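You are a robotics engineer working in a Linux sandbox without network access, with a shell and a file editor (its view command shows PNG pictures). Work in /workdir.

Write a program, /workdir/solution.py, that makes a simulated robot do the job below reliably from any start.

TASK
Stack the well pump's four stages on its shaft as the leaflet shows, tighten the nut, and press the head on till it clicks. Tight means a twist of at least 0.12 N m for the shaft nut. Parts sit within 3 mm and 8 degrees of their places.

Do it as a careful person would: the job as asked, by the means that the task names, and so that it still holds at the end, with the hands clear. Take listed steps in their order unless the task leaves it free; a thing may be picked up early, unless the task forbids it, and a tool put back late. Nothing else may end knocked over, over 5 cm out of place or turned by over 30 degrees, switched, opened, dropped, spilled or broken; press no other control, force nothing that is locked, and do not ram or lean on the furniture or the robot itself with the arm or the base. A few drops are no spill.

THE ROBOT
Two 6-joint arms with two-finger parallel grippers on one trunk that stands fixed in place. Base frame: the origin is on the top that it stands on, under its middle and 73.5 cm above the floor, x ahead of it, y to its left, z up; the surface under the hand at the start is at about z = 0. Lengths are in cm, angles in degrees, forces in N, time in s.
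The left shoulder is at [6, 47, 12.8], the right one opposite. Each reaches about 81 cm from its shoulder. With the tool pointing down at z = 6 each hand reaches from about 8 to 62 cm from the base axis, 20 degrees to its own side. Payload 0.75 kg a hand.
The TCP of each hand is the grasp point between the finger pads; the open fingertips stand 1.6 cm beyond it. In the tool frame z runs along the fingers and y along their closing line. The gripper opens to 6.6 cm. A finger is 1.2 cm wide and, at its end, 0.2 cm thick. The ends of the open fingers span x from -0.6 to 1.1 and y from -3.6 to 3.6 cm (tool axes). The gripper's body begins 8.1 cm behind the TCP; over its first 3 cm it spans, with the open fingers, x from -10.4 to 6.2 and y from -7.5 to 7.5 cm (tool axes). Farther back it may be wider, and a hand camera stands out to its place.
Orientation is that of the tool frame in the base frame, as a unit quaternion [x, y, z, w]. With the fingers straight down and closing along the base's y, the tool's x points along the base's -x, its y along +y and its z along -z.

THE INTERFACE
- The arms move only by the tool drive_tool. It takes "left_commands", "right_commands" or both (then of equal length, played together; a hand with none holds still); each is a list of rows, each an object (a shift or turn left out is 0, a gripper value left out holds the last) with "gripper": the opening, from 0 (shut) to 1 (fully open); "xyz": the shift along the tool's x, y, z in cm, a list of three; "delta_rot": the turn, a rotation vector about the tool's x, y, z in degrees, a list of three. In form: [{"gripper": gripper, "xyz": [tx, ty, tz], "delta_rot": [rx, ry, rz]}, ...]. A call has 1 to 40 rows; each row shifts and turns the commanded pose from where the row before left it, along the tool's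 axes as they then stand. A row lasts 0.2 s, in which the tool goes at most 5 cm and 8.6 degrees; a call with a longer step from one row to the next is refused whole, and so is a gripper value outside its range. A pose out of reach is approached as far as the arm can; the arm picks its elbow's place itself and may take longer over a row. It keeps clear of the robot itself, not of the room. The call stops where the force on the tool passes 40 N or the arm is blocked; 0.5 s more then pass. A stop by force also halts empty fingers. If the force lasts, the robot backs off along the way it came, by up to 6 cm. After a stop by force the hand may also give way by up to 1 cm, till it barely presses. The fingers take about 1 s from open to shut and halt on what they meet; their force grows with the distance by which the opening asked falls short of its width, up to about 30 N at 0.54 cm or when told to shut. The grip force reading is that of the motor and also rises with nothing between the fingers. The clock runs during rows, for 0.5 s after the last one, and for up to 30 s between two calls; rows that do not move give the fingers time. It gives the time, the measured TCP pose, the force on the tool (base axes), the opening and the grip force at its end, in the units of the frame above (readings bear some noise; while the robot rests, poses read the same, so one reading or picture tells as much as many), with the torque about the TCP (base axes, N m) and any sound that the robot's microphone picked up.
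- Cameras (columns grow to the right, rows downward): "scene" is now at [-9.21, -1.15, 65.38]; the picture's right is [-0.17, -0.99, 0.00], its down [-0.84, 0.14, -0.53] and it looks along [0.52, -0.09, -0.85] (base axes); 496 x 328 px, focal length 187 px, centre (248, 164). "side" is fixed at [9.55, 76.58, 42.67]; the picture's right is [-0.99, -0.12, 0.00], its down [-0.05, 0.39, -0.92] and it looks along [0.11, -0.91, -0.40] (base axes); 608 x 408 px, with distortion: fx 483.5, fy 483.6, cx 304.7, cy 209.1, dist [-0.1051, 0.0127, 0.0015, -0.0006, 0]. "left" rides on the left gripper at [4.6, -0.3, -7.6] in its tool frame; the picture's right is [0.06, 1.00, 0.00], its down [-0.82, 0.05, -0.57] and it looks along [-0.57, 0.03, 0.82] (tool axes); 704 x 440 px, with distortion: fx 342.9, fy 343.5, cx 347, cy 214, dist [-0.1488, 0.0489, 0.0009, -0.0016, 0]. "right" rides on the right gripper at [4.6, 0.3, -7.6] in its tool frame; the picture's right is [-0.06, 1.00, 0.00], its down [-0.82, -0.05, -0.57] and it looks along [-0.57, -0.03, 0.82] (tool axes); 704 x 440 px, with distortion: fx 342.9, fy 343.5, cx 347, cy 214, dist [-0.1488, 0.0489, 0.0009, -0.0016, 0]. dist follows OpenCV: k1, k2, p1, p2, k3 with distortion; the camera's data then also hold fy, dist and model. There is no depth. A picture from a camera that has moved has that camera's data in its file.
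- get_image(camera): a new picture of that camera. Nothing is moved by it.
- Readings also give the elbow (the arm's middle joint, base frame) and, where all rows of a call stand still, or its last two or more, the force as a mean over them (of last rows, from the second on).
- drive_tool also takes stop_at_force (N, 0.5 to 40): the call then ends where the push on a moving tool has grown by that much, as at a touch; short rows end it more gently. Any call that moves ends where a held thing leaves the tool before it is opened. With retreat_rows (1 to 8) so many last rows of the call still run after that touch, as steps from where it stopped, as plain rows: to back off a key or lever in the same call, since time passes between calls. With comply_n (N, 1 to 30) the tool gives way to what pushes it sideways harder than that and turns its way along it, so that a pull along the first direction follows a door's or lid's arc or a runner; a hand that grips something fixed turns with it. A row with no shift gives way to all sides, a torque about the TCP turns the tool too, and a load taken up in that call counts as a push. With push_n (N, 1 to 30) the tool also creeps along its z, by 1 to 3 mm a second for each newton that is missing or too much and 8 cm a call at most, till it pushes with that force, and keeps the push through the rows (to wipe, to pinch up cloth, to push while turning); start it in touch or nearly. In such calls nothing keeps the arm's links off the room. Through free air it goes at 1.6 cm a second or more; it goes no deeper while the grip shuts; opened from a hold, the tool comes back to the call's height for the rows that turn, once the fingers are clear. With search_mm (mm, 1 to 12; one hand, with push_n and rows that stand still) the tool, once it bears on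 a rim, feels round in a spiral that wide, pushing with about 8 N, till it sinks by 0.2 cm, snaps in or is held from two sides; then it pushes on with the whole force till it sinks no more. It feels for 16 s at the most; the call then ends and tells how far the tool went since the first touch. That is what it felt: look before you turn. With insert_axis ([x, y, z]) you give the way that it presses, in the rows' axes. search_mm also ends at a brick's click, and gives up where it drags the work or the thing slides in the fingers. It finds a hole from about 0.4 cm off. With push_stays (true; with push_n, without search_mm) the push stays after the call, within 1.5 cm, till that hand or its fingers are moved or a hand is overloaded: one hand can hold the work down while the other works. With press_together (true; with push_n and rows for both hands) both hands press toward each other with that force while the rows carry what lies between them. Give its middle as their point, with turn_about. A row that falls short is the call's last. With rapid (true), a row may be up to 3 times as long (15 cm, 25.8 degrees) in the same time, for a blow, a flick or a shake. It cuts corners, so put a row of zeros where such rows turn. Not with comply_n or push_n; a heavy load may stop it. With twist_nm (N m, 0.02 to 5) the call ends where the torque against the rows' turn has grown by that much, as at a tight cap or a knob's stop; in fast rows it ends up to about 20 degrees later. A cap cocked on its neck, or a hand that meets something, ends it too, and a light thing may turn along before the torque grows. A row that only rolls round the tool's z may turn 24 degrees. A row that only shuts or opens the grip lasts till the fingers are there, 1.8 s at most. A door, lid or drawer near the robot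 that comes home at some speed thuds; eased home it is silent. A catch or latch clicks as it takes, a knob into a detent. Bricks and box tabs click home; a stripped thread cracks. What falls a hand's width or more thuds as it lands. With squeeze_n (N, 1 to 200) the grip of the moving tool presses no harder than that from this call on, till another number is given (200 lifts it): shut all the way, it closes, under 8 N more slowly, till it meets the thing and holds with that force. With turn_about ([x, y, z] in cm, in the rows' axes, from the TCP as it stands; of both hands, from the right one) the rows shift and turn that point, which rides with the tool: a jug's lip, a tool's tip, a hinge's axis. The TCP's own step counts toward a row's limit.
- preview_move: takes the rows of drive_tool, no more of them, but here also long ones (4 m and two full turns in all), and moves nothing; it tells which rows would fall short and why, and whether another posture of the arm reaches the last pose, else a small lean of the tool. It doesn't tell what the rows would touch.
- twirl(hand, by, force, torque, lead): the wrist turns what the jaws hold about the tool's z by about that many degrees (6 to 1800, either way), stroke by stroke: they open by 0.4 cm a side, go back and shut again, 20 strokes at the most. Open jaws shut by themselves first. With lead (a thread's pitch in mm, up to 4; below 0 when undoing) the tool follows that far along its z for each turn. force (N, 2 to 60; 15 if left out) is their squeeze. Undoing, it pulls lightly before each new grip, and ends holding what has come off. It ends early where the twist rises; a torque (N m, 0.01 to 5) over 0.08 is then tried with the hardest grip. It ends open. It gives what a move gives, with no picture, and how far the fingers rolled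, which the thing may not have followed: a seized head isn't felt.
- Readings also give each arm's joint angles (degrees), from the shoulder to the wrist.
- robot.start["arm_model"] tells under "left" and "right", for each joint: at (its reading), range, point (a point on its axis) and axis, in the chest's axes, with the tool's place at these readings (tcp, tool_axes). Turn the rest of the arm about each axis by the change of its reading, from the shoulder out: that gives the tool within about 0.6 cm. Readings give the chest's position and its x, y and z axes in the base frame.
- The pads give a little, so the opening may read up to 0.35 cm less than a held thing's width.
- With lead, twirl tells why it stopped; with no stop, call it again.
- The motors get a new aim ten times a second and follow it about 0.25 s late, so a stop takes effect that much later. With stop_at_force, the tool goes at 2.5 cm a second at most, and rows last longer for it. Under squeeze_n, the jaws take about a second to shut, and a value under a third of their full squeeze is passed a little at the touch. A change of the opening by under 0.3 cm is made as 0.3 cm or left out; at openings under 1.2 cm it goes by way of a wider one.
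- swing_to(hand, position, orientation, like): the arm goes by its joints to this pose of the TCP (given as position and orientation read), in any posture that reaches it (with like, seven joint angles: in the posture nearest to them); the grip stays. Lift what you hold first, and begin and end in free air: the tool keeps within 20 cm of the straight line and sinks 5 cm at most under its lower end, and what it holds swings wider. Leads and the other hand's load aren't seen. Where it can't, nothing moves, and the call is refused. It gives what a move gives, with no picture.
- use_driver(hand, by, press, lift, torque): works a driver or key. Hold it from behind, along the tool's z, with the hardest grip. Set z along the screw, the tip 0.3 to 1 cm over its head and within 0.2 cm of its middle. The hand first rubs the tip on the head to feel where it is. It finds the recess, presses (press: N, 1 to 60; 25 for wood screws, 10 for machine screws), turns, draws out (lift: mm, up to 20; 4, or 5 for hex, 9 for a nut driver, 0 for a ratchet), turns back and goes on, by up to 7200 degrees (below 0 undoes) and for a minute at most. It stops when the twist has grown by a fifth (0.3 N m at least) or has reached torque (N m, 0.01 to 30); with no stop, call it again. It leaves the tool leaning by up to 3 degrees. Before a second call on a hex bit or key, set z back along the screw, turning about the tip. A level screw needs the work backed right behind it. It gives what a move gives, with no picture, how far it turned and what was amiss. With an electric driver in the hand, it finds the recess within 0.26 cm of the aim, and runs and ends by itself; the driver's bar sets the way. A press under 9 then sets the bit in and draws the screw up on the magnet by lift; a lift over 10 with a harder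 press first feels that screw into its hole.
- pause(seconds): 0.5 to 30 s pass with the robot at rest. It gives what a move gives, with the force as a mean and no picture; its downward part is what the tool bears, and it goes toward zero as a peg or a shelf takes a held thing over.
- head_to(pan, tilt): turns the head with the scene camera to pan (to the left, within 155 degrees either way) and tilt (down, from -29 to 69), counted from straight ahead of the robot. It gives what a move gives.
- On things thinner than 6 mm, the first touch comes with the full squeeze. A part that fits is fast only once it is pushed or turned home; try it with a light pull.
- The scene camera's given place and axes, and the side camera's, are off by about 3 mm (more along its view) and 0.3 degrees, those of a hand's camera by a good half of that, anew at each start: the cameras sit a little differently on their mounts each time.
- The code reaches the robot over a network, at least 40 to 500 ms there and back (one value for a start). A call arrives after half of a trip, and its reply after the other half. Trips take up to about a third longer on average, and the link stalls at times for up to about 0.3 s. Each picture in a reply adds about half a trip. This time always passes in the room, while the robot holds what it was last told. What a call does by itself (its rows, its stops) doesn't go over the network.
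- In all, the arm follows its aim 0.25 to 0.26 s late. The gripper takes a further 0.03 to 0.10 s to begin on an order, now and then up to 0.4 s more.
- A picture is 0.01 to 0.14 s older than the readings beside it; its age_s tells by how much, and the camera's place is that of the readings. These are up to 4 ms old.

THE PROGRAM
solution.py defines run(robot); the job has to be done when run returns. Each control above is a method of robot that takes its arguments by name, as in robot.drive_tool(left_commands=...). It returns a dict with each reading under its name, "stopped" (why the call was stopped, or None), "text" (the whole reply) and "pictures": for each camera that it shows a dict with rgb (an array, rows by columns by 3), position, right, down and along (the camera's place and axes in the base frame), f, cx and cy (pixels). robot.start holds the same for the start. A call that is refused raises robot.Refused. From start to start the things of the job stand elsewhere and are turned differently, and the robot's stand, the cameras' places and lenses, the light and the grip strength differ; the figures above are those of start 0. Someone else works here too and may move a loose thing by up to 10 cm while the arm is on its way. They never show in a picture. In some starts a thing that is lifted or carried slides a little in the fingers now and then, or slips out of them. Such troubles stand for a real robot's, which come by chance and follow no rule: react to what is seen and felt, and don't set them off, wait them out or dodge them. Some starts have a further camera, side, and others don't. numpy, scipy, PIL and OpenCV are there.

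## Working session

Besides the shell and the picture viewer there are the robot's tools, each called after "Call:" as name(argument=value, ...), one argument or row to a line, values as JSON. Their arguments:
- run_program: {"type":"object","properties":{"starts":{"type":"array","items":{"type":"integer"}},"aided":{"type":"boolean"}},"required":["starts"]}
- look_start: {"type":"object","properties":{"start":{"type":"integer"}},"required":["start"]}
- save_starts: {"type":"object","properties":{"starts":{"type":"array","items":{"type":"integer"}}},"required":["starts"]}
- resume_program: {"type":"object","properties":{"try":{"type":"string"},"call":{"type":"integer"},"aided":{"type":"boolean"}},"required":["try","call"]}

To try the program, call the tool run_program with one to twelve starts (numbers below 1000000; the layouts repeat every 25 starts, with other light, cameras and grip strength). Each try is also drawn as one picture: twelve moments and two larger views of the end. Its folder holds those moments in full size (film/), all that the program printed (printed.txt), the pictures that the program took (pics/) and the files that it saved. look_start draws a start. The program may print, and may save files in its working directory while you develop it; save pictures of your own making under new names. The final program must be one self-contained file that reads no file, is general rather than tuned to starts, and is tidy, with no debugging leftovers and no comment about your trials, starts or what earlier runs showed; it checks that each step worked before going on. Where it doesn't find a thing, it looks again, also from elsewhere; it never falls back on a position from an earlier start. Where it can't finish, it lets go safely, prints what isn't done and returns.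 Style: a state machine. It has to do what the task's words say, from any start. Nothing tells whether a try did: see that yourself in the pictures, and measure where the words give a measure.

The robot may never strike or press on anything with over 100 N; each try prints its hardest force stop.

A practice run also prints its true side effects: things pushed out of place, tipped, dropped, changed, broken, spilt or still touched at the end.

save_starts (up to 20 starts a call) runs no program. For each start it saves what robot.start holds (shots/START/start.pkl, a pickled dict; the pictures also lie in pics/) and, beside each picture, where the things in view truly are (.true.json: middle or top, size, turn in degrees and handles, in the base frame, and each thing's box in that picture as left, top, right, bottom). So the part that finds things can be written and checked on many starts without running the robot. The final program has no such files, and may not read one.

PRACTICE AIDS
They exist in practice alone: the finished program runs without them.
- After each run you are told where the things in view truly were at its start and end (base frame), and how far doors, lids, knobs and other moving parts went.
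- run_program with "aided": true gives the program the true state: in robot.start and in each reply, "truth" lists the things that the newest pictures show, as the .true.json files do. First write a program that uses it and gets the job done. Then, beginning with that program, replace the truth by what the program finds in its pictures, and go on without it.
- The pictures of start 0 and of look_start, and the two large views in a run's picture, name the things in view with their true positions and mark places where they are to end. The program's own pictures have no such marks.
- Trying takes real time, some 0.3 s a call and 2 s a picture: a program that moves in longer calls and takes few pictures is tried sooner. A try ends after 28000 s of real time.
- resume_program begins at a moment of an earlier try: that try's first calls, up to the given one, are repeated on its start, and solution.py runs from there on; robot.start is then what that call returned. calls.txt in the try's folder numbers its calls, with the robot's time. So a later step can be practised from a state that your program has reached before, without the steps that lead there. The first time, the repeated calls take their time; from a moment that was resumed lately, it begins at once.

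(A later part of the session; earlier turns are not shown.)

Call:
run_program(
  starts=[401,409,426,427,428,434,439,441,448,451,459,464],
)

```text
start 401: the program ran to its end; ended at 200 s after 83 calls; force stops 0; side effects: wp spacer2 is still touched; picture: runs/035_start401/film.png
truly, at the start (base frame, cm): stage impeller middle [25.2, 4.0, 2.4], turned -90.0 degrees; steel spacer middle [47.9, 8.3, 1.8], turned 35.0 degrees; stage diffuser middle [19.8, -6.2, 2.6], turned -144.0 degrees; stage impeller middle [25.2, 13.2, 2.4], turned -78.0 degrees; steel spacer middle [47.0, -4.8, 1.8], turned -32.0 degrees; stage diffuser middle [21.2, -18.0, 2.6], turned -123.0 degrees; stage impeller middle [34.4, 4.0, 2.4], turned -66.0 degrees; steel spacer middle [52.6, -1.3, 0.6], turned 108.0 degrees; stage diffuser middle [40.9, -43.2, 2.6], turned -86.0 degrees; stage impeller middle [34.4, 13.2, 2.4], turned -54.0 degrees; steel spacer middle [52.8, 17.1, 0.6], turned 108.0 degrees; stage diffuser middle [31.2, -48.1, 2.6], turned -94.0 degrees; bronze bush middle [15.0, 25.1, 0.8], turned 120.0 degrees; bearing spider middle [46.1, -11.8, 2.5], turned -120.0 degrees; shaft washer middle [32.2, 21.5, 2.1], turned -90.0 degrees; shaft nut middle [29.0, -20.9, 2.0], turned -43.0 degrees
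truly, at the end (base frame, cm): stage impeller middle [25.2, 4.0, 2.4], turned -90.0 degrees; steel spacer middle [47.9, 8.3, 1.8], turned 35.0 degrees; stage diffuser middle [19.8, -6.2, 2.6], turned -144.0 degrees; stage impeller middle [25.2, 13.2, 2.4], turned -78.0 degrees; steel spacer middle [47.0, -4.8, 1.8], turned -32.0 degrees; stage diffuser middle [21.2, -18.0, 2.6], turned -123.0 degrees; stage impeller middle [34.4, 4.0, 2.4], turned -66.0 degrees; steel spacer middle [35.2, -9.8, 21.5], turned 150.0 degrees; stage diffuser middle [40.9, -43.2, 2.6], turned -86.0 degrees; stage impeller middle [34.4, 13.2, 2.4], turned -54.0 degrees; steel spacer middle [53.4, 16.8, 0.6], turned 106.0 degrees; stage diffuser middle [31.2, -48.1, 2.6], turned -94.0 degrees; bronze bush middle [15.0, 25.1, 0.8], turned 120.0 degrees; bearing spider middle [47.0, -14.6, 2.5], turned -119.0 degrees; shaft washer middle [32.2, 21.5, 2.1], turned -90.0 degrees; shaft nut middle [29.0, -20.9, 2.0], turned -43.0 degrees
END done 1 real 202 [] HELD [0.66, 0.67, 0.71]

start 409: the program ran to its end; ended at 463 s after 172 calls; force stops 0; side effects: none; picture: runs/035_start409/film.png
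truly, at the start (base frame, cm): stage impeller middle [25.2, 4.0, 2.4], turned -90.0 degrees; steel spacer middle [46.9, 3.5, 1.8], turned -63.0 degrees; stage diffuser middle [24.7, -6.3, 2.6], turned -19.0 degrees; stage impeller middle [25.2, 13.2, 2.4], turned -78.0 degrees; steel spacer middle [53.6, -5.6, 0.8], turned -93.0 degrees; stage diffuser middle [19.9, -18.6, 2.6], turned 44.0 degrees; stage impeller middle [34.4, 4.0, 2.4], turned -66.0 degrees; steel spacer middle [48.8, -0.6, 1.8], turned 151.0 degrees; stage diffuser middle [35.1, -26.7, 2.6], turned 138.0 degrees; stage impeller middle [34.4, 13.2, 2.4], turned -54.0 degrees; steel spacer middle [50.2, 22.7, 1.8], turned 171.0 degrees; stage diffuser middle [34.4, -50.0, 2.6], turned 131.0 degrees; bronze bush middle [27.1, 29.4, 2.0], turned -6.0 degrees; bearing spider middle [47.0, -17.4, 2.5], turned -28.0 degrees; shaft washer middle [32.2, 21.5, 2.1], turned -90.0 degrees; shaft nut middle [27.9, -45.0, 2.0], turned 17.0 degrees
truly, at the end (base frame, cm): stage impeller middle [25.2, 4.0, 2.4], turned -90.0 degrees; steel spacer middle [46.9, 3.5, 1.8], turned -63.0 degrees; stage diffuser middle [24.7, -6.3, 2.6], turned -19.0 degrees; stage impeller middle [25.2, 13.2, 2.4], turned -78.0 degrees; steel spacer middle [53.7, -3.1, 0.9], turned -79.0 degrees; stage diffuser middle [19.9, -18.6, 2.6], turned 44.0 degrees; stage impeller middle [34.4, 4.0, 2.4], turned -66.0 degrees; steel spacer middle [48.8, -0.6, 1.8], turned 151.0 degrees; stage diffuser middle [35.1, -26.7, 2.6], turned 138.0 degrees; stage impeller middle [34.4, 13.2, 2.4], turned -54.0 degrees; steel spacer middle [50.2, 22.7, 1.8], turned 171.0 degrees; stage diffuser middle [34.4, -50.0, 2.6], turned 131.0 degrees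; bronze bush middle [27.1, 29.4, 2.0], turned -6.0 degrees; bearing spider middle [47.0, -17.4, 2.5], turned -28.0 degrees; shaft washer middle [32.2, 21.5, 2.1], turned -90.0 degrees; shaft nut middle [27.9, -45.0, 2.0], turned 17.0 degrees
END done 1 real 466 ['1spa/put_back: the right arm was stopped: stopped in row 28 (right hand): the held th', '1spa/check: it is not on the shaft', '1spa/inspect: it is not where it was', '1spa/survey: it was not found'] HELD [0.57]

start 426: the program ran to its end; ended at 195 s after 82 calls; force stops 0; side effects: wp spacer2 is still touched; picture: runs/035_start426/film.png
truly, at the start (base frame, cm): stage impeller middle [25.2, 4.0, 2.4], turned -90.0 degrees; steel spacer middle [47.9, 8.3, 1.8], turned 35.0 degrees; stage diffuser middle [19.8, -6.2, 2.6], turned -144.0 degrees; stage impeller middle [25.2, 13.2, 2.4], turned -78.0 degrees; steel spacer middle [47.0, -4.8, 1.8], turned -32.0 degrees; stage diffuser middle [21.2, -18.0, 2.6], turned -123.0 degrees; stage impeller middle [34.4, 4.0, 2.4], turned -66.0 degrees; steel spacer middle [52.6, -1.3, 0.6], turned 108.0 degrees; stage diffuser middle [40.9, -43.2, 2.6], turned -86.0 degrees; stage impeller middle [34.4, 13.2, 2.4], turned -54.0 degrees; steel spacer middle [52.8, 17.1, 0.6], turned 108.0 degrees; stage diffuser middle [31.2, -48.1, 2.6], turned -94.0 degrees; bronze bush middle [15.0, 25.1, 0.8], turned 120.0 degrees; bearing spider middle [46.1, -11.8, 2.5], turned -120.0 degrees; shaft washer middle [32.2, 21.5, 2.1], turned -90.0 degrees; shaft nut middle [29.0, -20.9, 2.0], turned -43.0 degrees
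truly, at the end (base frame, cm): stage impeller middle [25.2, 4.0, 2.4], turned -90.0 degrees; steel spacer middle [47.9, 8.3, 1.8], turned 35.0 degrees; stage diffuser middle [19.8, -6.2, 2.6], turned -144.0 degrees; stage impeller middle [25.2, 13.2, 2.4], turned -78.0 degrees; steel spacer middle [47.0, -4.8, 1.8], turned -32.0 degrees; stage diffuser middle [21.2, -18.0, 2.6], turned -123.0 degrees; stage impeller middle [34.4, 4.0, 2.4], turned -66.0 degrees; steel spacer middle [35.1, -9.9, 21.6], turned 152.0 degrees; stage diffuser middle [40.9, -43.2, 2.6], turned -86.0 degrees; stage impeller middle [34.4, 13.2, 2.4], turned -54.0 degrees; steel spacer middle [53.2, 17.0, 0.6], turned 107.0 degrees; stage diffuser middle [31.2, -48.1, 2.6], turned -94.0 degrees; bronze bush middle [15.0, 25.1, 0.8], turned 120.0 degrees; bearing spider middle [46.1, -11.8, 2.5], turned -120.0 degrees; shaft washer middle [32.2, 21.5, 2.1], turned -90.0 degrees; shaft nut middle [29.0, -20.9, 2.0], turned -43.0 degrees
END done 1 real 218 [] HELD [0.64, 0.7, 0.72]

start 427: the program ran to its end; ended at 208 s after 88 calls; force stops 0; side effects: wp spacer2 is still touched; picture: runs/035_start427/film.png
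truly, at the start (base frame, cm): stage impeller middle [25.2, 4.0, 2.4], turned -90.0 degrees; steel spacer middle [44.1, -7.8, 1.8], turned -15.0 degrees; stage diffuser middle [15.6, -30.4, 1.4], turned -164.0 degrees; stage impeller middle [25.2, 13.2, 2.4], turned -78.0 degrees; steel spacer middle [49.5, -6.5, 1.8], turned 88.0 degrees; stage diffuser middle [24.0, -14.8, 2.6], turned 126.0 degrees; stage impeller middle [34.4, 4.0, 2.4], turned -66.0 degrees; steel spacer middle [53.5, -3.3, 0.8], turned -93.0 degrees; stage diffuser middle [34.1, -29.0, 2.6], turned -127.0 degrees; stage impeller middle [34.4, 13.2, 2.4], turned -54.0 degrees; steel spacer middle [41.4, 18.9, 1.8], turned -109.0 degrees; stage diffuser middle [37.9, -43.1, 2.6], turned -57.0 degrees; bronze bush middle [20.3, 26.4, 2.0], turned 48.0 degrees; bearing spider middle [48.6, -17.4, 2.5], turned 49.0 degrees; shaft washer middle [32.2, 21.5, 2.1], turned -90.0 degrees; shaft nut middle [25.3, -27.2, 2.0], turned -115.0 degrees
truly, at the end (base frame, cm): stage impeller middle [25.2, 4.0, 2.4], turned -90.0 degrees; steel spacer middle [44.1, -7.8, 1.8], turned -15.0 degrees; stage diffuser middle [15.6, -30.4, 1.4], turned -164.0 degrees; stage impeller middle [25.2, 13.2, 2.4], turned -78.0 degrees; steel spacer middle [49.5, -6.5, 1.8], turned 88.0 degrees; stage diffuser middle [24.0, -14.8, 2.6], turned 126.0 degrees; stage impeller middle [34.4, 4.0, 2.4], turned -66.0 degrees; steel spacer middle [35.4, -9.9, 20.6], turned 38.0 degrees; stage diffuser middle [34.1, -29.0, 2.6], turned -127.0 degrees; stage impeller middle [34.4, 13.2, 2.4], turned -54.0 degrees; steel spacer middle [41.4, 18.9, 1.8], turned -109.0 degrees; stage diffuser middle [37.9, -43.1, 2.6], turned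 -57.0 degrees; bronze bush middle [20.3, 26.4, 2.0], turned 48.0 degrees; bearing spider middle [48.6, -17.4, 2.5], turned 49.0 degrees; shaft washer middle [32.2, 21.5, 2.1], turned -90.0 degrees; shaft nut middle [25.3, -27.2, 2.0], turned -115.0 degrees
END done 1 real 228 [] HELD [0.71, 0.61, 0.52]

start 428: the program ran to its end; ended at 208 s after 87 calls; force stops 0; side effects: wp spacer3 is still touched; picture: runs/035_start428/film.png
truly, at the start (base frame, cm): stage impeller middle [25.2, 4.0, 2.4], turned -90.0 degrees; steel spacer middle [47.1, -12.5, 1.8], turned -122.0 degrees; stage diffuser middle [22.8, -7.5, 2.6], turned -177.0 degrees; stage impeller middle [25.2, 13.2, 2.4], turned -78.0 degrees; steel spacer middle [49.2, -17.1, 1.8], turned -107.0 degrees; stage diffuser middle [23.4, -24.1, 2.6], turned 41.0 degrees; stage impeller middle [34.4, 4.0, 2.4], turned -66.0 degrees; steel spacer middle [48.4, 7.6, 1.8], turned 148.0 degrees; stage diffuser middle [45.4, -39.5, 2.6], turned -42.0 degrees; stage impeller middle [34.4, 13.2, 2.4], turned -54.0 degrees; steel spacer middle [53.7, 13.5, 0.8], turned -94.0 degrees; stage diffuser middle [35.3, -49.4, 2.6], turned -66.0 degrees; bronze bush middle [24.2, 24.4, 2.0], turned -25.0 degrees; bearing spider middle [48.4, -24.7, 2.5], turned -53.0 degrees; shaft washer middle [32.2, 21.5, 2.1], turned -90.0 degrees; shaft nut middle [24.0, -33.9, 2.0], turned -48.0 degrees
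truly, at the end (base frame, cm): stage impeller middle [25.2, 4.0, 2.4], turned -90.0 degrees; steel spacer middle [47.1, -12.5, 1.8], turned -122.0 degrees; stage diffuser middle [22.8, -7.5, 2.6], turned -177.0 degrees; stage impeller middle [25.2, 13.2, 2.4], turned -78.0 degrees; steel spacer middle [49.2, -17.1, 1.8], turned -107.0 degrees; stage diffuser middle [23.4, -24.1, 2.6], turned 41.0 degrees; stage impeller middle [34.4, 4.0, 2.4], turned -66.0 degrees; steel spacer middle [48.4, 7.6, 1.8], turned 148.0 degrees; stage diffuser middle [45.4, -39.5, 2.6], turned -42.0 degrees; stage impeller middle [34.4, 13.2, 2.4], turned -54.0 degrees; steel spacer middle [35.2, -10.0, 20.9], turned -75.0 degrees; stage diffuser middle [35.3, -49.4, 2.6], turned -66.0 degrees; bronze bush middle [24.2, 24.4, 2.0], turned -25.0 degrees; bearing spider middle [48.4, -24.7, 2.5], turned -53.0 degrees; shaft washer middle [32.2, 21.5, 2.1], turned -90.0 degrees; shaft nut middle [24.0, -33.9, 2.0], turned -48.0 degrees
END done 1 real 217 [] HELD [0.59, 0.53, 0.55]

start 434: the program ran to its end; ended at 352 s after 130 calls; force stops 0; side effects: wp spacer1 is still touched; picture: runs/035_start434/film.png
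truly, at the start (base frame, cm): stage impeller middle [25.2, 4.0, 2.4], turned -90.0 degrees; steel spacer middle [46.9, 3.5, 1.8], turned -63.0 degrees; stage diffuser middle [24.7, -6.3, 2.6], turned -19.0 degrees; stage impeller middle [25.2, 13.2, 2.4], turned -78.0 degrees; steel spacer middle [53.6, -5.6, 0.8], turned -93.0 degrees; stage diffuser middle [19.9, -18.6, 2.6], turned 44.0 degrees; stage impeller middle [34.4, 4.0, 2.4], turned -66.0 degrees; steel spacer middle [48.8, -0.6, 1.8], turned 151.0 degrees; stage diffuser middle [35.1, -26.7, 2.6], turned 138.0 degrees; stage impeller middle [34.4, 13.2, 2.4], turned -54.0 degrees; steel spacer middle [50.2, 22.7, 1.8], turned 171.0 degrees; stage diffuser middle [34.4, -50.0, 2.6], turned 131.0 degrees; bronze bush middle [27.1, 29.4, 2.0], turned -6.0 degrees; bearing spider middle [47.0, -17.4, 2.5], turned -28.0 degrees; shaft washer middle [32.2, 21.5, 2.1], turned -90.0 degrees; shaft nut middle [27.9, -45.0, 2.0], turned 17.0 degrees
truly, at the end (base frame, cm): stage impeller middle [25.2, 4.0, 2.4], turned -90.0 degrees; steel spacer middle [46.9, 3.5, 1.8], turned -63.0 degrees; stage diffuser middle [24.7, -6.3, 2.6], turned -19.0 degrees; stage impeller middle [25.2, 13.2, 2.4], turned -78.0 degrees; steel spacer middle [35.4, -10.0, 21.6], turned -71.0 degrees; stage diffuser middle [19.9, -18.6, 2.6], turned 44.0 degrees; stage impeller middle [34.4, 4.0, 2.4], turned -66.0 degrees; steel spacer middle [48.8, -0.6, 1.8], turned 151.0 degrees; stage diffuser middle [35.1, -26.7, 2.6], turned 138.0 degrees; stage impeller middle [34.4, 13.2, 2.4], turned -54.0 degrees; steel spacer middle [50.2, 22.7, 1.8], turned 171.0 degrees; stage diffuser middle [34.4, -50.0, 2.6], turned 131.0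 degrees; bronze bush middle [27.1, 29.4, 2.0], turned -6.0 degrees; bearing spider middle [47.0, -17.4, 2.5], turned -28.0 degrees; shaft washer middle [32.2, 21.5, 2.1], turned -90.0 degrees; shaft nut middle [27.9, -45.0, 2.0], turned 17.0 degrees
END done 1 real 337 ['1spa/carry: the right arm was stopped: stopped in row 5 (right hand): the held thi', '1spa/pick: the fingers met something beside it'] HELD [0.57, 0.54, 0.64]

start 439: the program ran to its end; ended at 221 s after 87 calls; force stops 0; side effects: wp spacer2 is still touched; picture: runs/035_start439/film.png
truly, at the start (base frame, cm): stage impeller middle [25.2, -1.0, 2.4], turned -90.0 degrees; steel spacer middle [48.2, -22.3, 1.8], turned 106.0 degrees; stage diffuser middle [16.5, -12.0, 2.1], turned 50.0 degrees; stage impeller middle [25.2, 8.2, 2.4], turned -78.0 degrees; steel spacer middle [40.5, 4.3, 1.8], turned 102.0 degrees; stage diffuser middle [16.4, -34.6, 2.1], turned -156.0 degrees; stage impeller middle [34.4, -1.0, 2.4], turned -66.0 degrees; steel spacer middle [53.4, 2.9, 0.8], turned 90.0 degrees; stage diffuser middle [37.5, -26.5, 2.6], turned -178.0 degrees; stage impeller middle [34.4, 8.2, 2.4], turned -54.0 degrees; steel spacer middle [35.7, 20.6, 1.8], turned -42.0 degrees; stage diffuser middle [35.9, -38.2, 2.6], turned 150.0 degrees; bronze bush middle [16.5, 13.6, 0.9], turned -81.0 degrees; bearing spider middle [49.5, -30.4, 2.5], turned 101.0 degrees; shaft washer middle [32.2, 16.5, 2.1], turned -90.0 degrees; shaft nut middle [20.0, -27.8, 2.0], turned -10.0 degrees
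truly, at the end (base frame, cm): stage impeller middle [25.2, -1.0, 2.4], turned -90.0 degrees; steel spacer middle [48.2, -22.3, 1.8], turned 106.0 degrees; stage diffuser middle [16.5, -12.0, 2.1], turned 50.0 degrees; stage impeller middle [25.2, 8.2, 2.4], turned -78.0 degrees; steel spacer middle [40.5, 4.3, 1.8], turned 102.0 degrees; stage diffuser middle [16.4, -34.6, 2.1], turned -156.0 degrees; stage impeller middle [34.4, -1.0, 2.4], turned -66.0 degrees; steel spacer middle [35.4, -15.1, 21.1], turned -90.0 degrees; stage diffuser middle [37.5, -26.5, 2.6], turned -178.0 degrees; stage impeller middle [34.4, 8.2, 2.4], turned -54.0 degrees; steel spacer middle [35.7, 20.6, 1.8], turned -42.0 degrees; stage diffuser middle [35.9, -38.2, 2.6], turned 150.0 degrees; bronze bush middle [16.5, 13.6, 0.9], turned -81.0 degrees; bearing spider middle [49.5, -30.4, 2.5], turned 101.0 degrees; shaft nut middle [20.0, -27.8, 2.0], turned -10.0 degrees; discharge head middle [36.1, -49.0, 3.3], turned 27.0 degrees
END done 1 real 224 [] HELD [0.52, 0.52, 0.5]

start 441: the program ran to its end; ended at 175 s after 77 calls; force stops 0; side effects: wp spacer3 is still touched; picture: runs/035_start441/film.png
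truly, at the start (base frame, cm): stage impeller middle [25.2, 9.0, 2.4], turned -90.0 degrees; steel spacer middle [46.9, -1.0, 1.8], turned 179.0 degrees; stage diffuser middle [15.3, -21.3, 1.4], turned 129.0 degrees; stage impeller middle [25.2, 18.2, 2.4], turned -78.0 degrees; steel spacer middle [45.7, -4.5, 1.8], turned -157.0 degrees; stage diffuser middle [21.0, -9.5, 2.6], turned 10.0 degrees; stage impeller middle [34.4, 9.0, 2.4], turned -66.0 degrees; steel spacer middle [46.0, 5.2, 1.8], turned 66.0 degrees; stage diffuser middle [34.4, -19.0, 2.6], turned -90.0 degrees; stage impeller middle [34.4, 18.2, 2.4], turned -54.0 degrees; steel spacer middle [56.0, 18.9, 0.6], turned -58.0 degrees; stage diffuser middle [36.1, -34.7, 2.6], turned 57.0 degrees; bronze bush middle [27.1, 35.4, 2.0], turned -17.0 degrees; bearing spider middle [44.2, -21.3, 2.5], turned 96.0 degrees; shaft washer middle [32.2, 26.5, 2.1], turned -90.0 degrees; shaft nut middle [24.6, -18.3, 2.0], turned -62.0 degrees
truly, at the end (base frame, cm): stage impeller middle [25.2, 9.0, 2.4], turned -90.0 degrees; steel spacer middle [46.9, -1.0, 1.8], turned 179.0 degrees; stage diffuser middle [15.3, -21.3, 1.4], turned 129.0 degrees; stage impeller middle [25.2, 18.2, 2.4], turned -78.0 degrees; steel spacer middle [45.7, -4.5, 1.8], turned -157.0 degrees; stage diffuser middle [21.0, -9.5, 2.6], turned 10.0 degrees; stage impeller middle [34.4, 9.0, 2.4], turned -66.0 degrees; steel spacer middle [46.0, 5.2, 1.8], turned 66.0 degrees; stage diffuser middle [34.4, -19.0, 2.6], turned -90.0 degrees; stage impeller middle [34.4, 18.2, 2.4], turned -54.0 degrees; steel spacer middle [35.2, -5.0, 21.7], turned -88.0 degrees; stage diffuser middle [36.1, -34.7, 2.6], turned 57.0 degrees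; bronze bush middle [27.1, 35.4, 2.0], turned -17.0 degrees; bearing spider middle [44.2, -21.3, 2.5], turned 96.0 degrees; shaft washer middle [32.2, 26.5, 2.1], turned -90.0 degrees; shaft nut middle [24.6, -18.3, 2.0], turned -62.0 degrees
END done 1 real 178 [] HELD [0.62, 0.61, 0.65]

start 448: the program ran to its end; ended at 245 s after 102 calls; force stops 0; side effects: wp spacer1 is still touched; picture: runs/035_start448/film.png
truly, at the start (base frame, cm): stage impeller middle [25.2, 4.0, 2.4], turned -90.0 degrees; steel spacer middle [51.6, -22.7, 1.8], turned 43.0 degrees; stage diffuser middle [16.5, -6.2, 2.1], turned 131.0 degrees; stage impeller middle [25.2, 13.2, 2.4], turned -78.0 degrees; steel spacer middle [53.5, -15.3, 0.8], turned 90.0 degrees; stage diffuser middle [16.2, -21.1, 2.0], turned 158.0 degrees; stage impeller middle [34.4, 4.0, 2.4], turned -66.0 degrees; steel spacer middle [47.0, -16.5, 1.8], turned -110.0 degrees; stage diffuser middle [36.4, -31.6, 2.6], turned 25.0 degrees; stage impeller middle [34.4, 13.2, 2.4], turned -54.0 degrees; steel spacer middle [44.2, 20.6, 1.8], turned -118.0 degrees; stage diffuser middle [40.4, -45.6, 2.6], turned 179.0 degrees; bronze bush middle [16.7, 26.7, 0.8], turned 174.0 degrees; bearing spider middle [48.2, -8.5, 2.5], turned 166.0 degrees; shaft washer middle [32.2, 21.5, 2.1], turned -90.0 degrees; discharge head middle [51.1, -39.1, 3.3], turned -113.0 degrees
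truly, at the end (base frame, cm): stage impeller middle [25.2, 4.0, 2.4], turned -90.0 degrees; steel spacer middle [51.6, -22.7, 1.8], turned 43.0 degrees; stage diffuser middle [16.5, -6.2, 2.1], turned 131.0 degrees; stage impeller middle [25.2, 13.2, 2.4], turned -78.0 degrees; steel spacer middle [35.2, -10.1, 21.3], turned 30.0 degrees; stage diffuser middle [16.2, -21.1, 2.0], turned 158.0 degrees; stage impeller middle [34.4, 4.0, 2.4], turned -66.0 degrees; steel spacer middle [47.0, -16.5, 1.8], turned -110.0 degrees; stage diffuser middle [36.4, -31.6, 2.6], turned 25.0 degrees; stage impeller middle [34.4, 13.2, 2.4], turned -54.0 degrees; steel spacer middle [44.2, 20.6, 1.8], turned -118.0 degrees; stage diffuser middle [40.4, -45.6, 2.6], turned 179.0 degrees; bronze bush middle [16.7, 26.7, 0.8], turned 174.0 degrees; bearing spider middle [48.2, -8.5, 2.5], turned 166.0 degrees; shaft washer middle [32.2, 21.5, 2.1], turned -90.0 degrees; discharge head middle [51.1, -39.1, 3.3], turned -113.0 degrees
END done 1 real 268 ['1spa/carry: the right arm was stopped: stopped in row 20 (right hand): the held th'] HELD [0.58, 0.55, 0.6]

start 451: the program ran to its end; ended at 196 s after 85 calls; force stops 0; side effects: wp spacer2 is still touched; picture: runs/035_start451/film.png
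truly, at the start (base frame, cm): stage impeller middle [25.2, 4.0, 2.4], turned -90.0 degrees; steel spacer middle [47.9, 8.3, 1.8], turned 35.0 degrees; stage diffuser middle [19.8, -6.2, 2.6], turned -144.0 degrees; stage impeller middle [25.2, 13.2, 2.4], turned -78.0 degrees; steel spacer middle [47.0, -4.8, 1.8], turned -32.0 degrees; stage diffuser middle [21.2, -18.0, 2.6], turned -123.0 degrees; stage impeller middle [34.4, 4.0, 2.4], turned -66.0 degrees; steel spacer middle [52.6, -1.3, 0.6], turned 108.0 degrees; stage diffuser middle [40.9, -43.2, 2.6], turned -86.0 degrees; stage impeller middle [34.4, 13.2, 2.4], turned -54.0 degrees; steel spacer middle [52.8, 17.1, 0.6], turned 108.0 degrees; stage diffuser middle [31.2, -48.1, 2.6], turned -94.0 degrees; bronze bush middle [15.0, 25.1, 0.8], turned 120.0 degrees; bearing spider middle [46.1, -11.8, 2.5], turned -120.0 degrees; shaft washer middle [32.2, 21.5, 2.1], turned -90.0 degrees; shaft nut middle [29.0, -20.9, 2.0], turned -43.0 degrees
truly, at the end (base frame, cm): stage impeller middle [25.2, 4.0, 2.4], turned -90.0 degrees; steel spacer middle [47.9, 8.3, 1.8], turned 35.0 degrees; stage diffuser middle [19.8, -6.2, 2.6], turned -144.0 degrees; stage impeller middle [25.2, 13.2, 2.4], turned -78.0 degrees; steel spacer middle [47.0, -4.8, 1.8], turned -32.0 degrees; stage diffuser middle [21.2, -18.0, 2.6], turned -123.0 degrees; stage impeller middle [34.4, 4.0, 2.4], turned -66.0 degrees; steel spacer middle [35.3, -10.0, 21.3], turned 151.0 degrees; stage diffuser middle [40.9, -43.2, 2.6], turned -86.0 degrees; stage impeller middle [34.4, 13.2, 2.4], turned -54.0 degrees; steel spacer middle [52.7, 16.9, 0.6], turned 107.0 degrees; stage diffuser middle [31.2, -48.1, 2.6], turned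 -94.0 degrees; bronze bush middle [15.0, 25.1, 0.8], turned 120.0 degrees; bearing spider middle [46.1, -11.8, 2.5], turned -120.0 degrees; shaft washer middle [32.2, 21.5, 2.1], turned -90.0 degrees; shaft nut middle [29.0, -20.9, 2.0], turned -43.0 degrees
END done 1 real 214 [] HELD [0.63, 0.69, 0.63]

start 459: the program ran to its end; ended at 219 s after 92 calls; force stops 0; side effects: wp spacer1 is still touched; picture: runs/035_start459/film.png
truly, at the start (base frame, cm): stage impeller middle [25.2, 4.0, 2.4], turned -90.0 degrees; steel spacer middle [46.9, 3.5, 1.8], turned -63.0 degrees; stage diffuser middle [24.7, -6.3, 2.6], turned -19.0 degrees; stage impeller middle [25.2, 13.2, 2.4], turned -78.0 degrees; steel spacer middle [53.6, -5.6, 0.8], turned -93.0 degrees; stage diffuser middle [19.9, -18.6, 2.6], turned 44.0 degrees; stage impeller middle [34.4, 4.0, 2.4], turned -66.0 degrees; steel spacer middle [48.8, -0.6, 1.8], turned 151.0 degrees; stage diffuser middle [35.1, -26.7, 2.6], turned 138.0 degrees; stage impeller middle [34.4, 13.2, 2.4], turned -54.0 degrees; steel spacer middle [50.2, 22.7, 1.8], turned 171.0 degrees; stage diffuser middle [34.4, -50.0, 2.6], turned 131.0 degrees; bronze bush middle [27.1, 29.4, 2.0], turned -6.0 degrees; bearing spider middle [47.0, -17.4, 2.5], turned -28.0 degrees; shaft washer middle [32.2, 21.5, 2.1], turned -90.0 degrees; shaft nut middle [27.9, -45.0, 2.0], turned 17.0 degrees
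truly, at the end (base frame, cm): stage impeller middle [25.2, 4.0, 2.4], turned -90.0 degrees; steel spacer middle [46.9, 3.5, 1.8], turned -63.0 degrees; stage diffuser middle [24.7, -6.3, 2.6], turned -19.0 degrees; stage impeller middle [25.2, 13.2, 2.4], turned -78.0 degrees; steel spacer middle [35.6, -10.2, 21.3], turned 16.0 degrees; stage diffuser middle [19.9, -18.6, 2.6], turned 44.0 degrees; stage impeller middle [34.4, 4.0, 2.4], turned -66.0 degrees; steel spacer middle [48.8, -0.6, 1.8], turned 151.0 degrees; stage diffuser middle [35.1, -26.7, 2.6], turned 138.0 degrees; stage impeller middle [34.4, 13.2, 2.4], turned -54.0 degrees; steel spacer middle [50.2, 22.7, 1.8], turned 171.0 degrees; stage diffuser middle [34.4, -50.0, 2.6], turned 131.0 degrees; bronze bush middle [27.1, 29.4, 2.0], turned -6.0 degrees; bearing spider middle [47.0, -17.4, 2.5], turned -28.0 degrees; shaft washer middle [32.2, 21.5, 2.1], turned -90.0 degrees; shaft nut middle [27.9, -45.0, 2.0], turned 17.0 degrees
END done 1 real 244 [] HELD [0.58, 0.53, 0.56]

start 464: the program ran to its end; ended at 482 s after 205 calls; force stops 0; side effects: none; picture: runs/035_start464/film.png
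truly, at the start (base frame, cm): stage impeller middle [25.2, -1.0, 2.4], turned -90.0 degrees; steel spacer middle [48.2, -22.3, 1.8], turned 106.0 degrees; stage diffuser middle [16.5, -12.0, 2.1], turned 50.0 degrees; stage impeller middle [25.2, 8.2, 2.4], turned -78.0 degrees; steel spacer middle [40.5, 4.3, 1.8], turned 102.0 degrees; stage diffuser middle [16.4, -34.6, 2.1], turned -156.0 degrees; stage impeller middle [34.4, -1.0, 2.4], turned -66.0 degrees; steel spacer middle [53.4, 2.9, 0.8], turned 90.0 degrees; stage diffuser middle [37.5, -26.5, 2.6], turned -178.0 degrees; stage impeller middle [34.4, 8.2, 2.4], turned -54.0 degrees; steel spacer middle [35.7, 20.6, 1.8], turned -42.0 degrees; stage diffuser middle [35.9, -38.2, 2.6], turned 150.0 degrees; bronze bush middle [16.5, 13.6, 0.9], turned -81.0 degrees; bearing spider middle [49.5, -30.4, 2.5], turned 101.0 degrees; shaft washer middle [32.2, 16.5, 2.1], turned -90.0 degrees; discharge head middle [36.1, -49.0, 3.3], turned 27.0 degrees
truly, at the end (base frame, cm): stage impeller middle [25.2, -1.0, 2.4], turned -90.0 degrees; steel spacer middle [48.2, -22.3, 1.8], turned 106.0 degrees; stage diffuser middle [16.5, -12.0, 2.1], turned 50.0 degrees; stage impeller middle [25.2, 8.2, 2.4], turned -78.0 degrees; steel spacer middle [40.5, 4.3, 1.8], turned 102.0 degrees; stage diffuser middle [16.4, -34.6, 2.1], turned -156.0 degrees; stage impeller middle [34.4, -1.0, 2.4], turned -66.0 degrees; steel spacer middle [62.9, 6.9, 0.8], turned -176.0 degrees; stage diffuser middle [37.5, -26.5, 2.6], turned -178.0 degrees; stage impeller middle [34.4, 8.2, 2.4], turned -54.0 degrees; steel spacer middle [35.7, 20.6, 1.8], turned -42.0 degrees; stage diffuser middle [35.9, -38.2, 2.6], turned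 150.0 degrees; bronze bush middle [16.5, 13.6, 0.9], turned -81.0 degrees; bearing spider middle [49.5, -30.4, 2.5], turned 101.0 degrees; shaft washer middle [32.2, 16.5, 2.1], turned -90.0 degrees; shaft nut middle [20.0, -27.8, 2.0], turned -10.0 degrees
END done 1 real 509 ['1spa/pick: the fingers missed it', '1spa/survey: it was not found'] HELD [0.58, 0.59]
```

```bash
cd /workdir; for s in 409 464 434 448; do echo "=== $s"; grep -v "follow\|^    g " runs/035_start$s/log.txt | cut -c1-230 | tail -n +5 | head -60; done
```

```text
=== 409
[31] t=0 real=66 survey 1
    examine spa(50.4,23.0,1.8)0.58 -> spa(50.6,22.8,1.8)0.72 
    examine spaL(53.8,-5.5,0.8)0.51 -> spaL(53.6,-5.3,0.8)0.55 
    spa(50.6,22.8,1.8)0.72 spaL(53.6,-5.3,0.8)0.55 imp(34.6,4.2,2.4)0.89 dif(24.8,-6.1,2.4)0.73 spi(47.2,-17.3,2.5)0.57 spa(48.8,-0.3,1.8)0.67 spa(47.1,3.7,1.8)0.60 looks 3
[38] t=0 real=93 choose 1
[38] t=0 real=95 inspect 1
    examine spaL(53.6,-5.3,0.8)0.55 -> spaL(53.4,-5.2,0.9)0.40 
   spacer right mid [53.43 -5.21  0.9 ] yaw -93 lean 90.0 sc 0.40 tooltilt -59
[40] t=0 real=103 pick 1
   open 1.46 force 29.3 pad in part [0.   0.01 0.64]
[46] t=106 real=112 carry 1
[48] t=117 real=120 line_up 1
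   spacer right mid [35.48 -9.8  21.22] yaw 60 lean 6.4 sc 0.57 tooltilt -52 axis [-0.09  0.02  0.  ] pad [0.02 0.15 0.78]
[49] t=0 real=122 lower 1
[49] t=0 real=122 put_back 1
   !call 50 drive_tool stopped in row 28 (right hand): the held thing left the tool; the commanded pose is now the measured one | t: 124.9 left_position: [29.09, 51.71, 25.21] left_orientation: [-0.066, 0.997, 0.035, 0.02] left_ft
    before rest: M [0.02, -0.04, 0.0] F [0.4, 1.0, -0.1] q5 32.1 0.0
Step 2, spacer: the right arm was stopped: stopped in row 28 (right hand): the held thing left the tool; the commanded pose is now the measured one
[51] t=126 real=129 recover 1
[55] t=133 real=132 check 1
Step 2, spacer: it is not on the shaft
   spacer right mid [35.48 -9.8  21.22] yaw 60 lean 6.4 sc 0.57 tooltilt -52 rise 13.72
[60] t=0 real=143 survey 1
    examine spa(53.6,-2.8,0.6)0.56 -> 
    examine spa(53.6,-2.7,0.6)0.55 -> spa(54.0,-3.3,0.6)0.37 
    spa(50.6,22.8,1.8)0.72 spa(54.0,-3.3,0.6)0.37 imp(34.6,4.2,2.4)0.89 dif(24.8,-6.1,2.4)0.73 spi(47.1,-17.1,2.5)0.65 spa(49.0,-0.7,1.7)0.67 spa(47.0,3.7,1.8)0.62 looks 7
[71] t=0 real=182 choose 1
[72] t=190 real=187 inspect 1
    examine spa(54.0,-3.3,0.6)0.37 -> 
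Step 2, spacer: it is not where it was
   spacer right mid [53.61 -2.78  0.57] yaw -0 lean 0.1 sc 0.30 tooltilt 32
[74] t=0 real=194 survey 1
Step 2, spacer: it was not found
     looks 54
END done 1 real 466 ['1spa/put_back: the right arm was stopped: stopped in row 28 (right hand): the held th', '1spa/check: it is not on the shaft', '1spa/inspect: it is not where it was', '1spa/survey: it was not found']
=== 464
[31] t=0 real=65 survey 1
    examine spa(48.5,-22.1,1.8)0.49 -> spa(48.4,-22.2,1.8)0.70 
    examine spaL(53.6,3.1,0.8)0.42 -> spaL(53.6,3.1,0.8)0.54 
    spa(48.4,-22.2,1.8)0.70 spaL(53.6,3.1,0.8)0.54 imp(34.6,-0.8,2.3)0.83 spa(40.7,4.6,1.8)0.67 spa(50.0,-30.1,1.8)0.41 spa(51.5,-29.0,1.8)0.37 looks 3
[39] t=0 real=92 choose 1
[39] t=0 real=94 inspect 1
    examine spaL(53.6,3.1,0.8)0.54 -> spaL(53.8,3.1,0.7)0.40 
   spacer left mid [53.85  3.1   0.68] yaw 93 lean 89.7 sc 0.40 tooltilt -59
[41] t=0 real=103 pick 1
   open 1.48 force 33.6 pad in part [-0.    0.17  0.58]
[46] t=98 real=109 carry 1
[48] t=109 real=120 line_up 1
   spacer left mid [ 35.57 -14.96  21.4 ] yaw -135 lean 8.8 sc 0.58 tooltilt -50 axis [ 0.08 -0.01  0.  ] pad [-0.    0.07  0.69]
[49] t=0 real=121 lower 1
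[49] t=0 real=121 put_back 1
[55] t=128 real=135 survey 1
    examine spaL(53.6,3.1,0.8)0.49 -> spaL(53.6,3.1,0.8)0.52 
    examine spa(50.0,-30.1,1.8)0.41 -> spi(49.8,-30.2,2.4)0.74 
    spi(49.8,-30.2,2.4)0.74 spa(48.4,-22.2,1.8)0.70 spaL(53.6,3.1,0.8)0.52 imp(34.6,-0.8,2.3)0.83 spa(40.7,4.6,1.8)0.67 looks 6
[62] t=0 real=154 choose 1
[63] t=149 real=158 inspect 1
    examine spaL(53.6,3.1,0.8)0.52 -> spaL(53.7,3.1,0.8)0.43 
   spacer left mid [53.67  3.06  0.82] yaw 94 lean 89.8 sc 0.43 tooltilt -59
[65] t=0 real=162 pick 1
   open 1.48 force 33.3 pad in part [0.   0.23 0.51]
[70] t=165 real=169 carry 1
[72] t=176 real=178 line_up 1
   spacer left mid [ 35.71 -14.82  21.4 ] yaw -135 lean 5.7 sc 0.59 tooltilt -53 axis [0. 0. 0.] pad [-0.01  0.13  0.62]
[73] t=0 real=180 lower 1
[73] t=0 real=180 put_back 1
[79] t=194 real=195 survey 1
    examine spaL(53.4,3.2,0.8)0.46 -> spaL(53.4,3.2,0.8)0.53 
    spi(49.8,-30.2,2.4)0.74 spa(48.4,-22.2,1.8)0.70 spaL(53.4,3.2,0.8)0.53 imp(34.6,-0.8,2.3)0.83 spa(40.7,4.6,1.8)0.67 looks 8
[83] t=0 real=204 choose 1
[83] t=0 real=206 inspect 1
    examine spaL(53.4,3.2,0.8)0.53 -> spaL(53.5,3.2,0.8)0.43 
   spacer left mid [53.46  3.18  0.82] yaw 95 lean 89.8 sc 0.43 tooltilt -59
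[85] t=0 real=210 pick 1
Step 2, spacer: the fingers missed it
   open 0.0 force 25.8 pad in part [-0.   0.3  0.6]
[88] t=213 real=215 recover 1
[92] t=219 real=219 survey 1
    examine spaL(62.4,7.1,0.8)0.42 -> 
    examine spa(63.0,7.0,0.6)0.42 -> 
    examine spaL(31.0,17.2,2.8)0.38 -> was(32.3,16.6,2.1)0.82 
    examine spaL(18.3,-37.6,0.8)0.43 -> 
Step 2, spacer: it was not found
     looks 63
END done 1 real 509 ['1spa/pick: the fingers missed it', '1spa/survey: it was not found']
=== 434
[31] t=0 real=65 survey 1
    examine spa(47.7,3.9,1.8)0.50 -> spa(47.7,3.9,1.8)0.55 
    examine spaL(54.5,-5.3,0.8)0.47 -> spaL(54.3,-5.1,0.8)0.56 
    examine spa(50.8,23.1,1.8)0.47 -> spa(51.1,23.1,1.8)0.76 
    spa(51.1,23.1,1.8)0.76 spaL(54.3,-5.1,0.8)0.56 spa(47.7,3.9,1.8)0.55 imp(35.2,4.3,2.4)0.86 dif(25.5,-6.1,2.4)0.71 spi(48.0,-17.1,2.5)0.52 spa(49.5,-0.2,1.8)0.72 looks 4
[41] t=0 real=99 choose 1
[42] t=99 real=103 inspect 1
    examine spaL(54.3,-5.1,0.8)0.56 -> spaL(54.3,-5.1,0.8)0.42 
   spacer right mid [54.26 -5.08  0.82] yaw -92 lean 89.9 sc 0.42 tooltilt -59
[44] t=0 real=115 pick 1
   open 1.44 force 33.0 pad in part [0.   0.02 0.79]
[51] t=119 real=124 carry 1
[53] t=130 real=132 line_up 1
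   spacer right mid [36.22 -9.72 21.29] yaw 60 lean 2.0 sc 0.57 tooltilt -57 axis [-0.02  0.08  0.  ] pad [ 0.02 -0.02  0.76]
[54] t=0 real=134 lower 1
[54] t=0 real=134 put_back 1
[60] t=148 real=148 survey 1
    examine spaL(54.4,-5.1,0.8)0.54 -> spaL(54.4,-5.0,0.8)0.53 
    spa(51.1,23.1,1.8)0.76 spa(47.7,3.9,1.8)0.55 spaL(54.4,-5.0,0.8)0.53 imp(35.2,4.3,2.4)0.86 spi(47.9,-17.0,2.5)0.74 dif(25.5,-6.1,2.4)0.71 spa(49.5,-0.2,1.8)0.72 looks 6
[64] t=0 real=167 choose 1
[64] t=0 real=168 inspect 1
    examine spaL(54.4,-5.0,0.8)0.53 -> spaL(54.3,-5.0,0.9)0.47 
   spacer right mid [54.29 -4.99  0.85] yaw 89 lean 89.9 sc 0.47 tooltilt -59
[66] t=0 real=176 pick 1
   open 1.44 force 32.9 pad in part [-0.01 -0.05  0.71]
[72] t=176 real=185 carry 1
[74] t=186 real=194 line_up 1
   spacer right mid [36.3  -9.73 21.26] yaw -120 lean 6.5 sc 0.54 tooltilt -65 axis [-0.01  0.06  0.  ] pad [-0.01 -0.13  0.78]
[75] t=0 real=196 lower 1
[75] t=0 real=196 put_back 1
[81] t=204 real=210 survey 1
    examine spaL(54.7,-5.4,0.8)0.50 -> spaL(54.5,-5.1,0.8)0.53 
    spa(51.1,23.1,1.8)0.76 spa(47.7,3.9,1.8)0.55 spaL(54.5,-5.1,0.8)0.53 imp(35.2,4.3,2.4)0.86 spi(47.9,-17.0,2.5)0.74 dif(25.5,-6.1,2.4)0.71 spa(49.6,-0.2,1.8)0.72 looks 8
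[87] t=0 real=232 choose 1
[87] t=0 real=233 inspect 1
    examine spaL(54.5,-5.1,0.8)0.53 -> spaL(54.4,-5.1,0.9)0.45 
   spacer right mid [54.42 -5.12  0.9 ] yaw -91 lean 89.9 sc 0.45 tooltilt -59
[89] t=0 real=239 pick 1
   open 1.44 force 32.6 pad in part [0.01 0.08 0.72]
[95] t=247 real=248 carry 1
   !call 96 drive_tool stopped in row 5 (right hand): the held thing left the tool; the commanded pose is now the measured one | t: 249.4 left_position: [28.87, 51.6, 25.15] left_orientation: [-0.062, 0.997, 0.037, 0.022] left_ft_
    before rest: M [0.01, -0.02, 0.02] F [-1.3, -1.9, -2.2] q5 58.8 0.0
Step 2, spacer: the right arm was stopped: stopped in row 5 (right hand): the held thing left the tool; the commanded pose is now the measured one
[97] t=250 real=250 recover 1
[101] t=257 real=254 survey 1
    examine spa(54.0,-4.1,0.6)0.52 -> spa(54.1,-4.2,0.6)0.48 
    spa(51.1,23.1,1.8)0.76 spa(47.7,3.9,1.8)0.55 spa(54.1,-4.2,0.6)0.48 imp(35.2,4.3,2.4)0.86 spi(47.9,-17.0,2.5)0.74 dif(25.5,-6.1,2.4)0.71 spa(49.6,-0.2,1.8)0.72 looks 10
[106] t=0 real=271 choose 1
[107] t=283 real=277 inspect 1
    examine spa(54.1,-4.2,0.6)0.48 -> spa(54.0,-4.1,0.6)0.57 
   spacer right mid [53.99 -4.1   0.55] yaw -3 lean 0.3 sc 0.57 tooltilt 32
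[109] t=0 real=285 pick 1
Step 2, spacer: the fingers met something beside it
   open 2.72 force 0.2 pad in part [0.18 0.05 0.5 ]
[112] t=299 real=290 recover 1
[116] t=305 real=294 survey 1
    examine spa(54.2,-4.4,0.6)0.51 -> spa(54.2,-4.4,0.5)0.57 
    spa(51.1,23.1,1.8)0.76 spa(54.2,-4.4,0.5)0.57 spa(47.7,3.9,1.8)0.55 imp(35.2,4.3,2.4)0.86 spi(47.9,-17.0,2.5)0.74 dif(25.5,-6.1,2.4)0.71 spa(49.6,-0.2,1.8)0.72 looks 12
[121] t=0 real=307 choose 1
[122] t=327 real=313 inspect 1
=== 448
[31] t=0 real=63 survey 1
    examine spaL(53.7,-15.6,0.8)0.46 -> spaL(53.9,-15.5,0.7)0.61 
    spaL(53.9,-15.5,0.7)0.61 imp(34.7,3.9,2.4)0.89 spi(48.5,-8.7,2.4)0.61 spa(47.2,-16.6,1.8)0.55 looks 2
[36] t=0 real=81 choose 1
[36] t=0 real=83 inspect 1
    examine spaL(53.9,-15.5,0.7)0.61 -> spaL(54.0,-15.5,0.7)0.58 
   spacer right mid [ 54.02 -15.48   0.74] yaw 90 lean 89.8 sc 0.58 tooltilt -66
[38] t=0 real=93 pick 1
   open 1.47 force 33.0 pad in part [0.   0.43 0.57]
[43] t=92 real=102 carry 1
   !call 44 drive_tool stopped in row 20 (right hand): the held thing left the tool; the commanded pose is now the measured one | t: 96.5 left_position: [29.39, 51.69, 25.35] left_orientation: [-0.061, 0.998, 0.012, 0.022] left_ft
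    before rest: M [-0.04, -0.13, -0.05] F [0.0, 0.2, -1.4] q5 73.7 0.0
Step 2, spacer: the right arm was stopped: stopped in row 20 (right hand): the held thing left the tool; the commanded pose is now the measured one
[45] t=97 real=107 recover 1
[49] t=104 real=111 survey 1
    examine spa(52.0,-22.9,1.7)0.61 -> spa(51.9,-22.8,1.8)0.73 
    examine spaL(55.0,-15.0,0.8)0.58 -> spaL(55.0,-15.0,0.8)0.68 
    spa(51.9,-22.8,1.8)0.73 spaL(55.0,-15.0,0.8)0.68 imp(34.7,3.9,2.4)0.89 spi(48.5,-8.7,2.5)0.72 spi(17.6,-21.5,2.2)0.40 spa(47.4,-16.6,1.8)0.60 looks 6
[57] t=0 real=144 choose 1
[57] t=0 real=145 inspect 1
    examine spaL(55.0,-15.0,0.8)0.68 -> spaL(54.8,-15.0,0.9)0.53 
   spacer right mid [ 54.82 -14.95   0.92] yaw -114 lean 90.0 sc 0.53 tooltilt -59
[59] t=0 real=161 pick 1
   open 1.5 force 32.9 pad in part [-0.   -0.16  0.58]
[64] t=143 real=168 carry 1
[65] t=149 real=172 line_up 1
   spacer right mid [ 35.53 -10.24  21.14] yaw -135 lean 1.1 sc 0.58 tooltilt -58 axis [-0.03 -0.    0.  ] pad [ 0.01 -0.16  0.69]
[66] t=0 real=174 lower 1
[66] t=0 real=174 put_back 1
[71] t=162 real=183 survey 1
    examine spaL(55.1,-14.8,0.8)0.52 -> spaL(55.0,-14.8,0.8)0.65 
    spa(51.9,-22.8,1.8)0.73 spaL(55.0,-14.8,0.8)0.65 imp(34.7,3.9,2.4)0.89 spi(48.6,-8.6,2.5)0.73 spi(17.6,-21.5,2.2)0.40 spa(47.3,-16.6,1.8)0.76 looks 8
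[75] t=0 real=196 choose 1
[75] t=0 real=197 inspect 1
    examine spaL(55.0,-14.8,0.8)0.65 -> spaL(54.8,-14.7,1.0)0.49 
   spacer right mid [ 54.84 -14.71   0.98] yaw -113 lean 89.9 sc 0.49 tooltilt -59
[77] t=0 real=208 pick 1
   open 1.47 force 33.5 pad in part [ 0.   -0.3   0.65]
[81] t=190 real=214 carry 1
[82] t=196 real=219 line_up 1
   spacer right mid [ 35.72 -10.41  21.36] yaw -135 lean 0.9 sc 0.55 tooltilt -59 axis [-0.02 -0.02  0.  ] pad [-0.   -0.24  0.68]
[83] t=0 real=221 lower 1
[83] t=0 real=221 put_back 1
[88] t=209 real=232 survey 1
    examine spa(54.9,-14.8,0.6)0.42 -> spaL(54.9,-14.6,0.8)0.66 
    spa(51.9,-22.8,1.8)0.73 spaL(54.9,-14.6,0.8)0.66 imp(34.7,3.9,2.4)0.89 spi(48.6,-8.6,2.5)0.73 spi(17.6,-21.5,2.2)0.40 spa(47.3,-16.6,1.8)0.76 looks 10
[92] t=0 real=245 choose 1
[92] t=0 real=245 inspect 1
    examine spaL(54.9,-14.6,0.8)0.66 -> spaL(54.8,-14.6,0.9)0.47 
   spacer right mid [ 54.75 -14.57   0.9 ] yaw -112 lean 89.9 sc 0.47 tooltilt -59
[94] t=0 real=253 pick 1
   open 1.47 force 32.9 pad in part [-0.   -0.29  0.47]
[100] t=239 real=261 carry 1
[101] t=245 real=266 line_up 1
   spacer right mid [ 35.5  -10.25  21.41] yaw -135 lean 0.4 sc 0.60 tooltilt -59 axis [-0.04  0.01  0.  ] pad [ 0.01 -0.17  0.54]
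[102] t=0 real=267 lower 1
END done 1 real 268 ['1spa/carry: the right arm was stopped: stopped in row 20 (right hand): the held th']
```

```bash
cd /workdir; grep -H "^Step.*held thing left" runs/0[2-3]*/log.txt runs/0[12]*/printed.txt 2>/dev/null | sed 's/the [a-z]* arm was stopped: stopped in//; s/: the held.*//' | sort -u | cut -c1-120; ls runs | cut -c1-3 | uniq -c | tr '\n' ' '
```

```text
runs/024_start103/log.txt:Step 17, head:  row 7 (right hand)
runs/029_start217/log.txt:Step 17, head:  row 6 (right hand)
runs/029_start217/log.txt:Step 9, diffuser:  row 10 (right hand)
runs/030_start314/log.txt:Step 15, washer:  row 12 (left hand)
runs/032_start301/log.txt:Step 15, washer:  row 4 (left hand)
runs/032_start322/log.txt:Step 15, washer:  row 6 (right hand)
runs/034_start402/log.txt:Step 14, spider:  row 6 (right hand)
runs/034_start414/log.txt:Step 14, spider:  row 5 (right hand)
runs/035_start409/log.txt:Step 2, spacer:  row 28 (right hand)
runs/035_start434/log.txt:Step 2, spacer:  row 5 (right hand)
runs/035_start448/log.txt:Step 2, spacer:  row 20 (right hand)
      1 003       1 004       3 005       1 006       1 007       3 008       1 009       1 010       1 011       1 012       1 013       1 014       1 015       1 016       1 017       1 018       4 019       1 020       1 021       1 022       8 023      12 024       6 025       1 026       1 027       1 028      12 029      12 030       1 031      10 032      10 033      12 034      12 035 
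```

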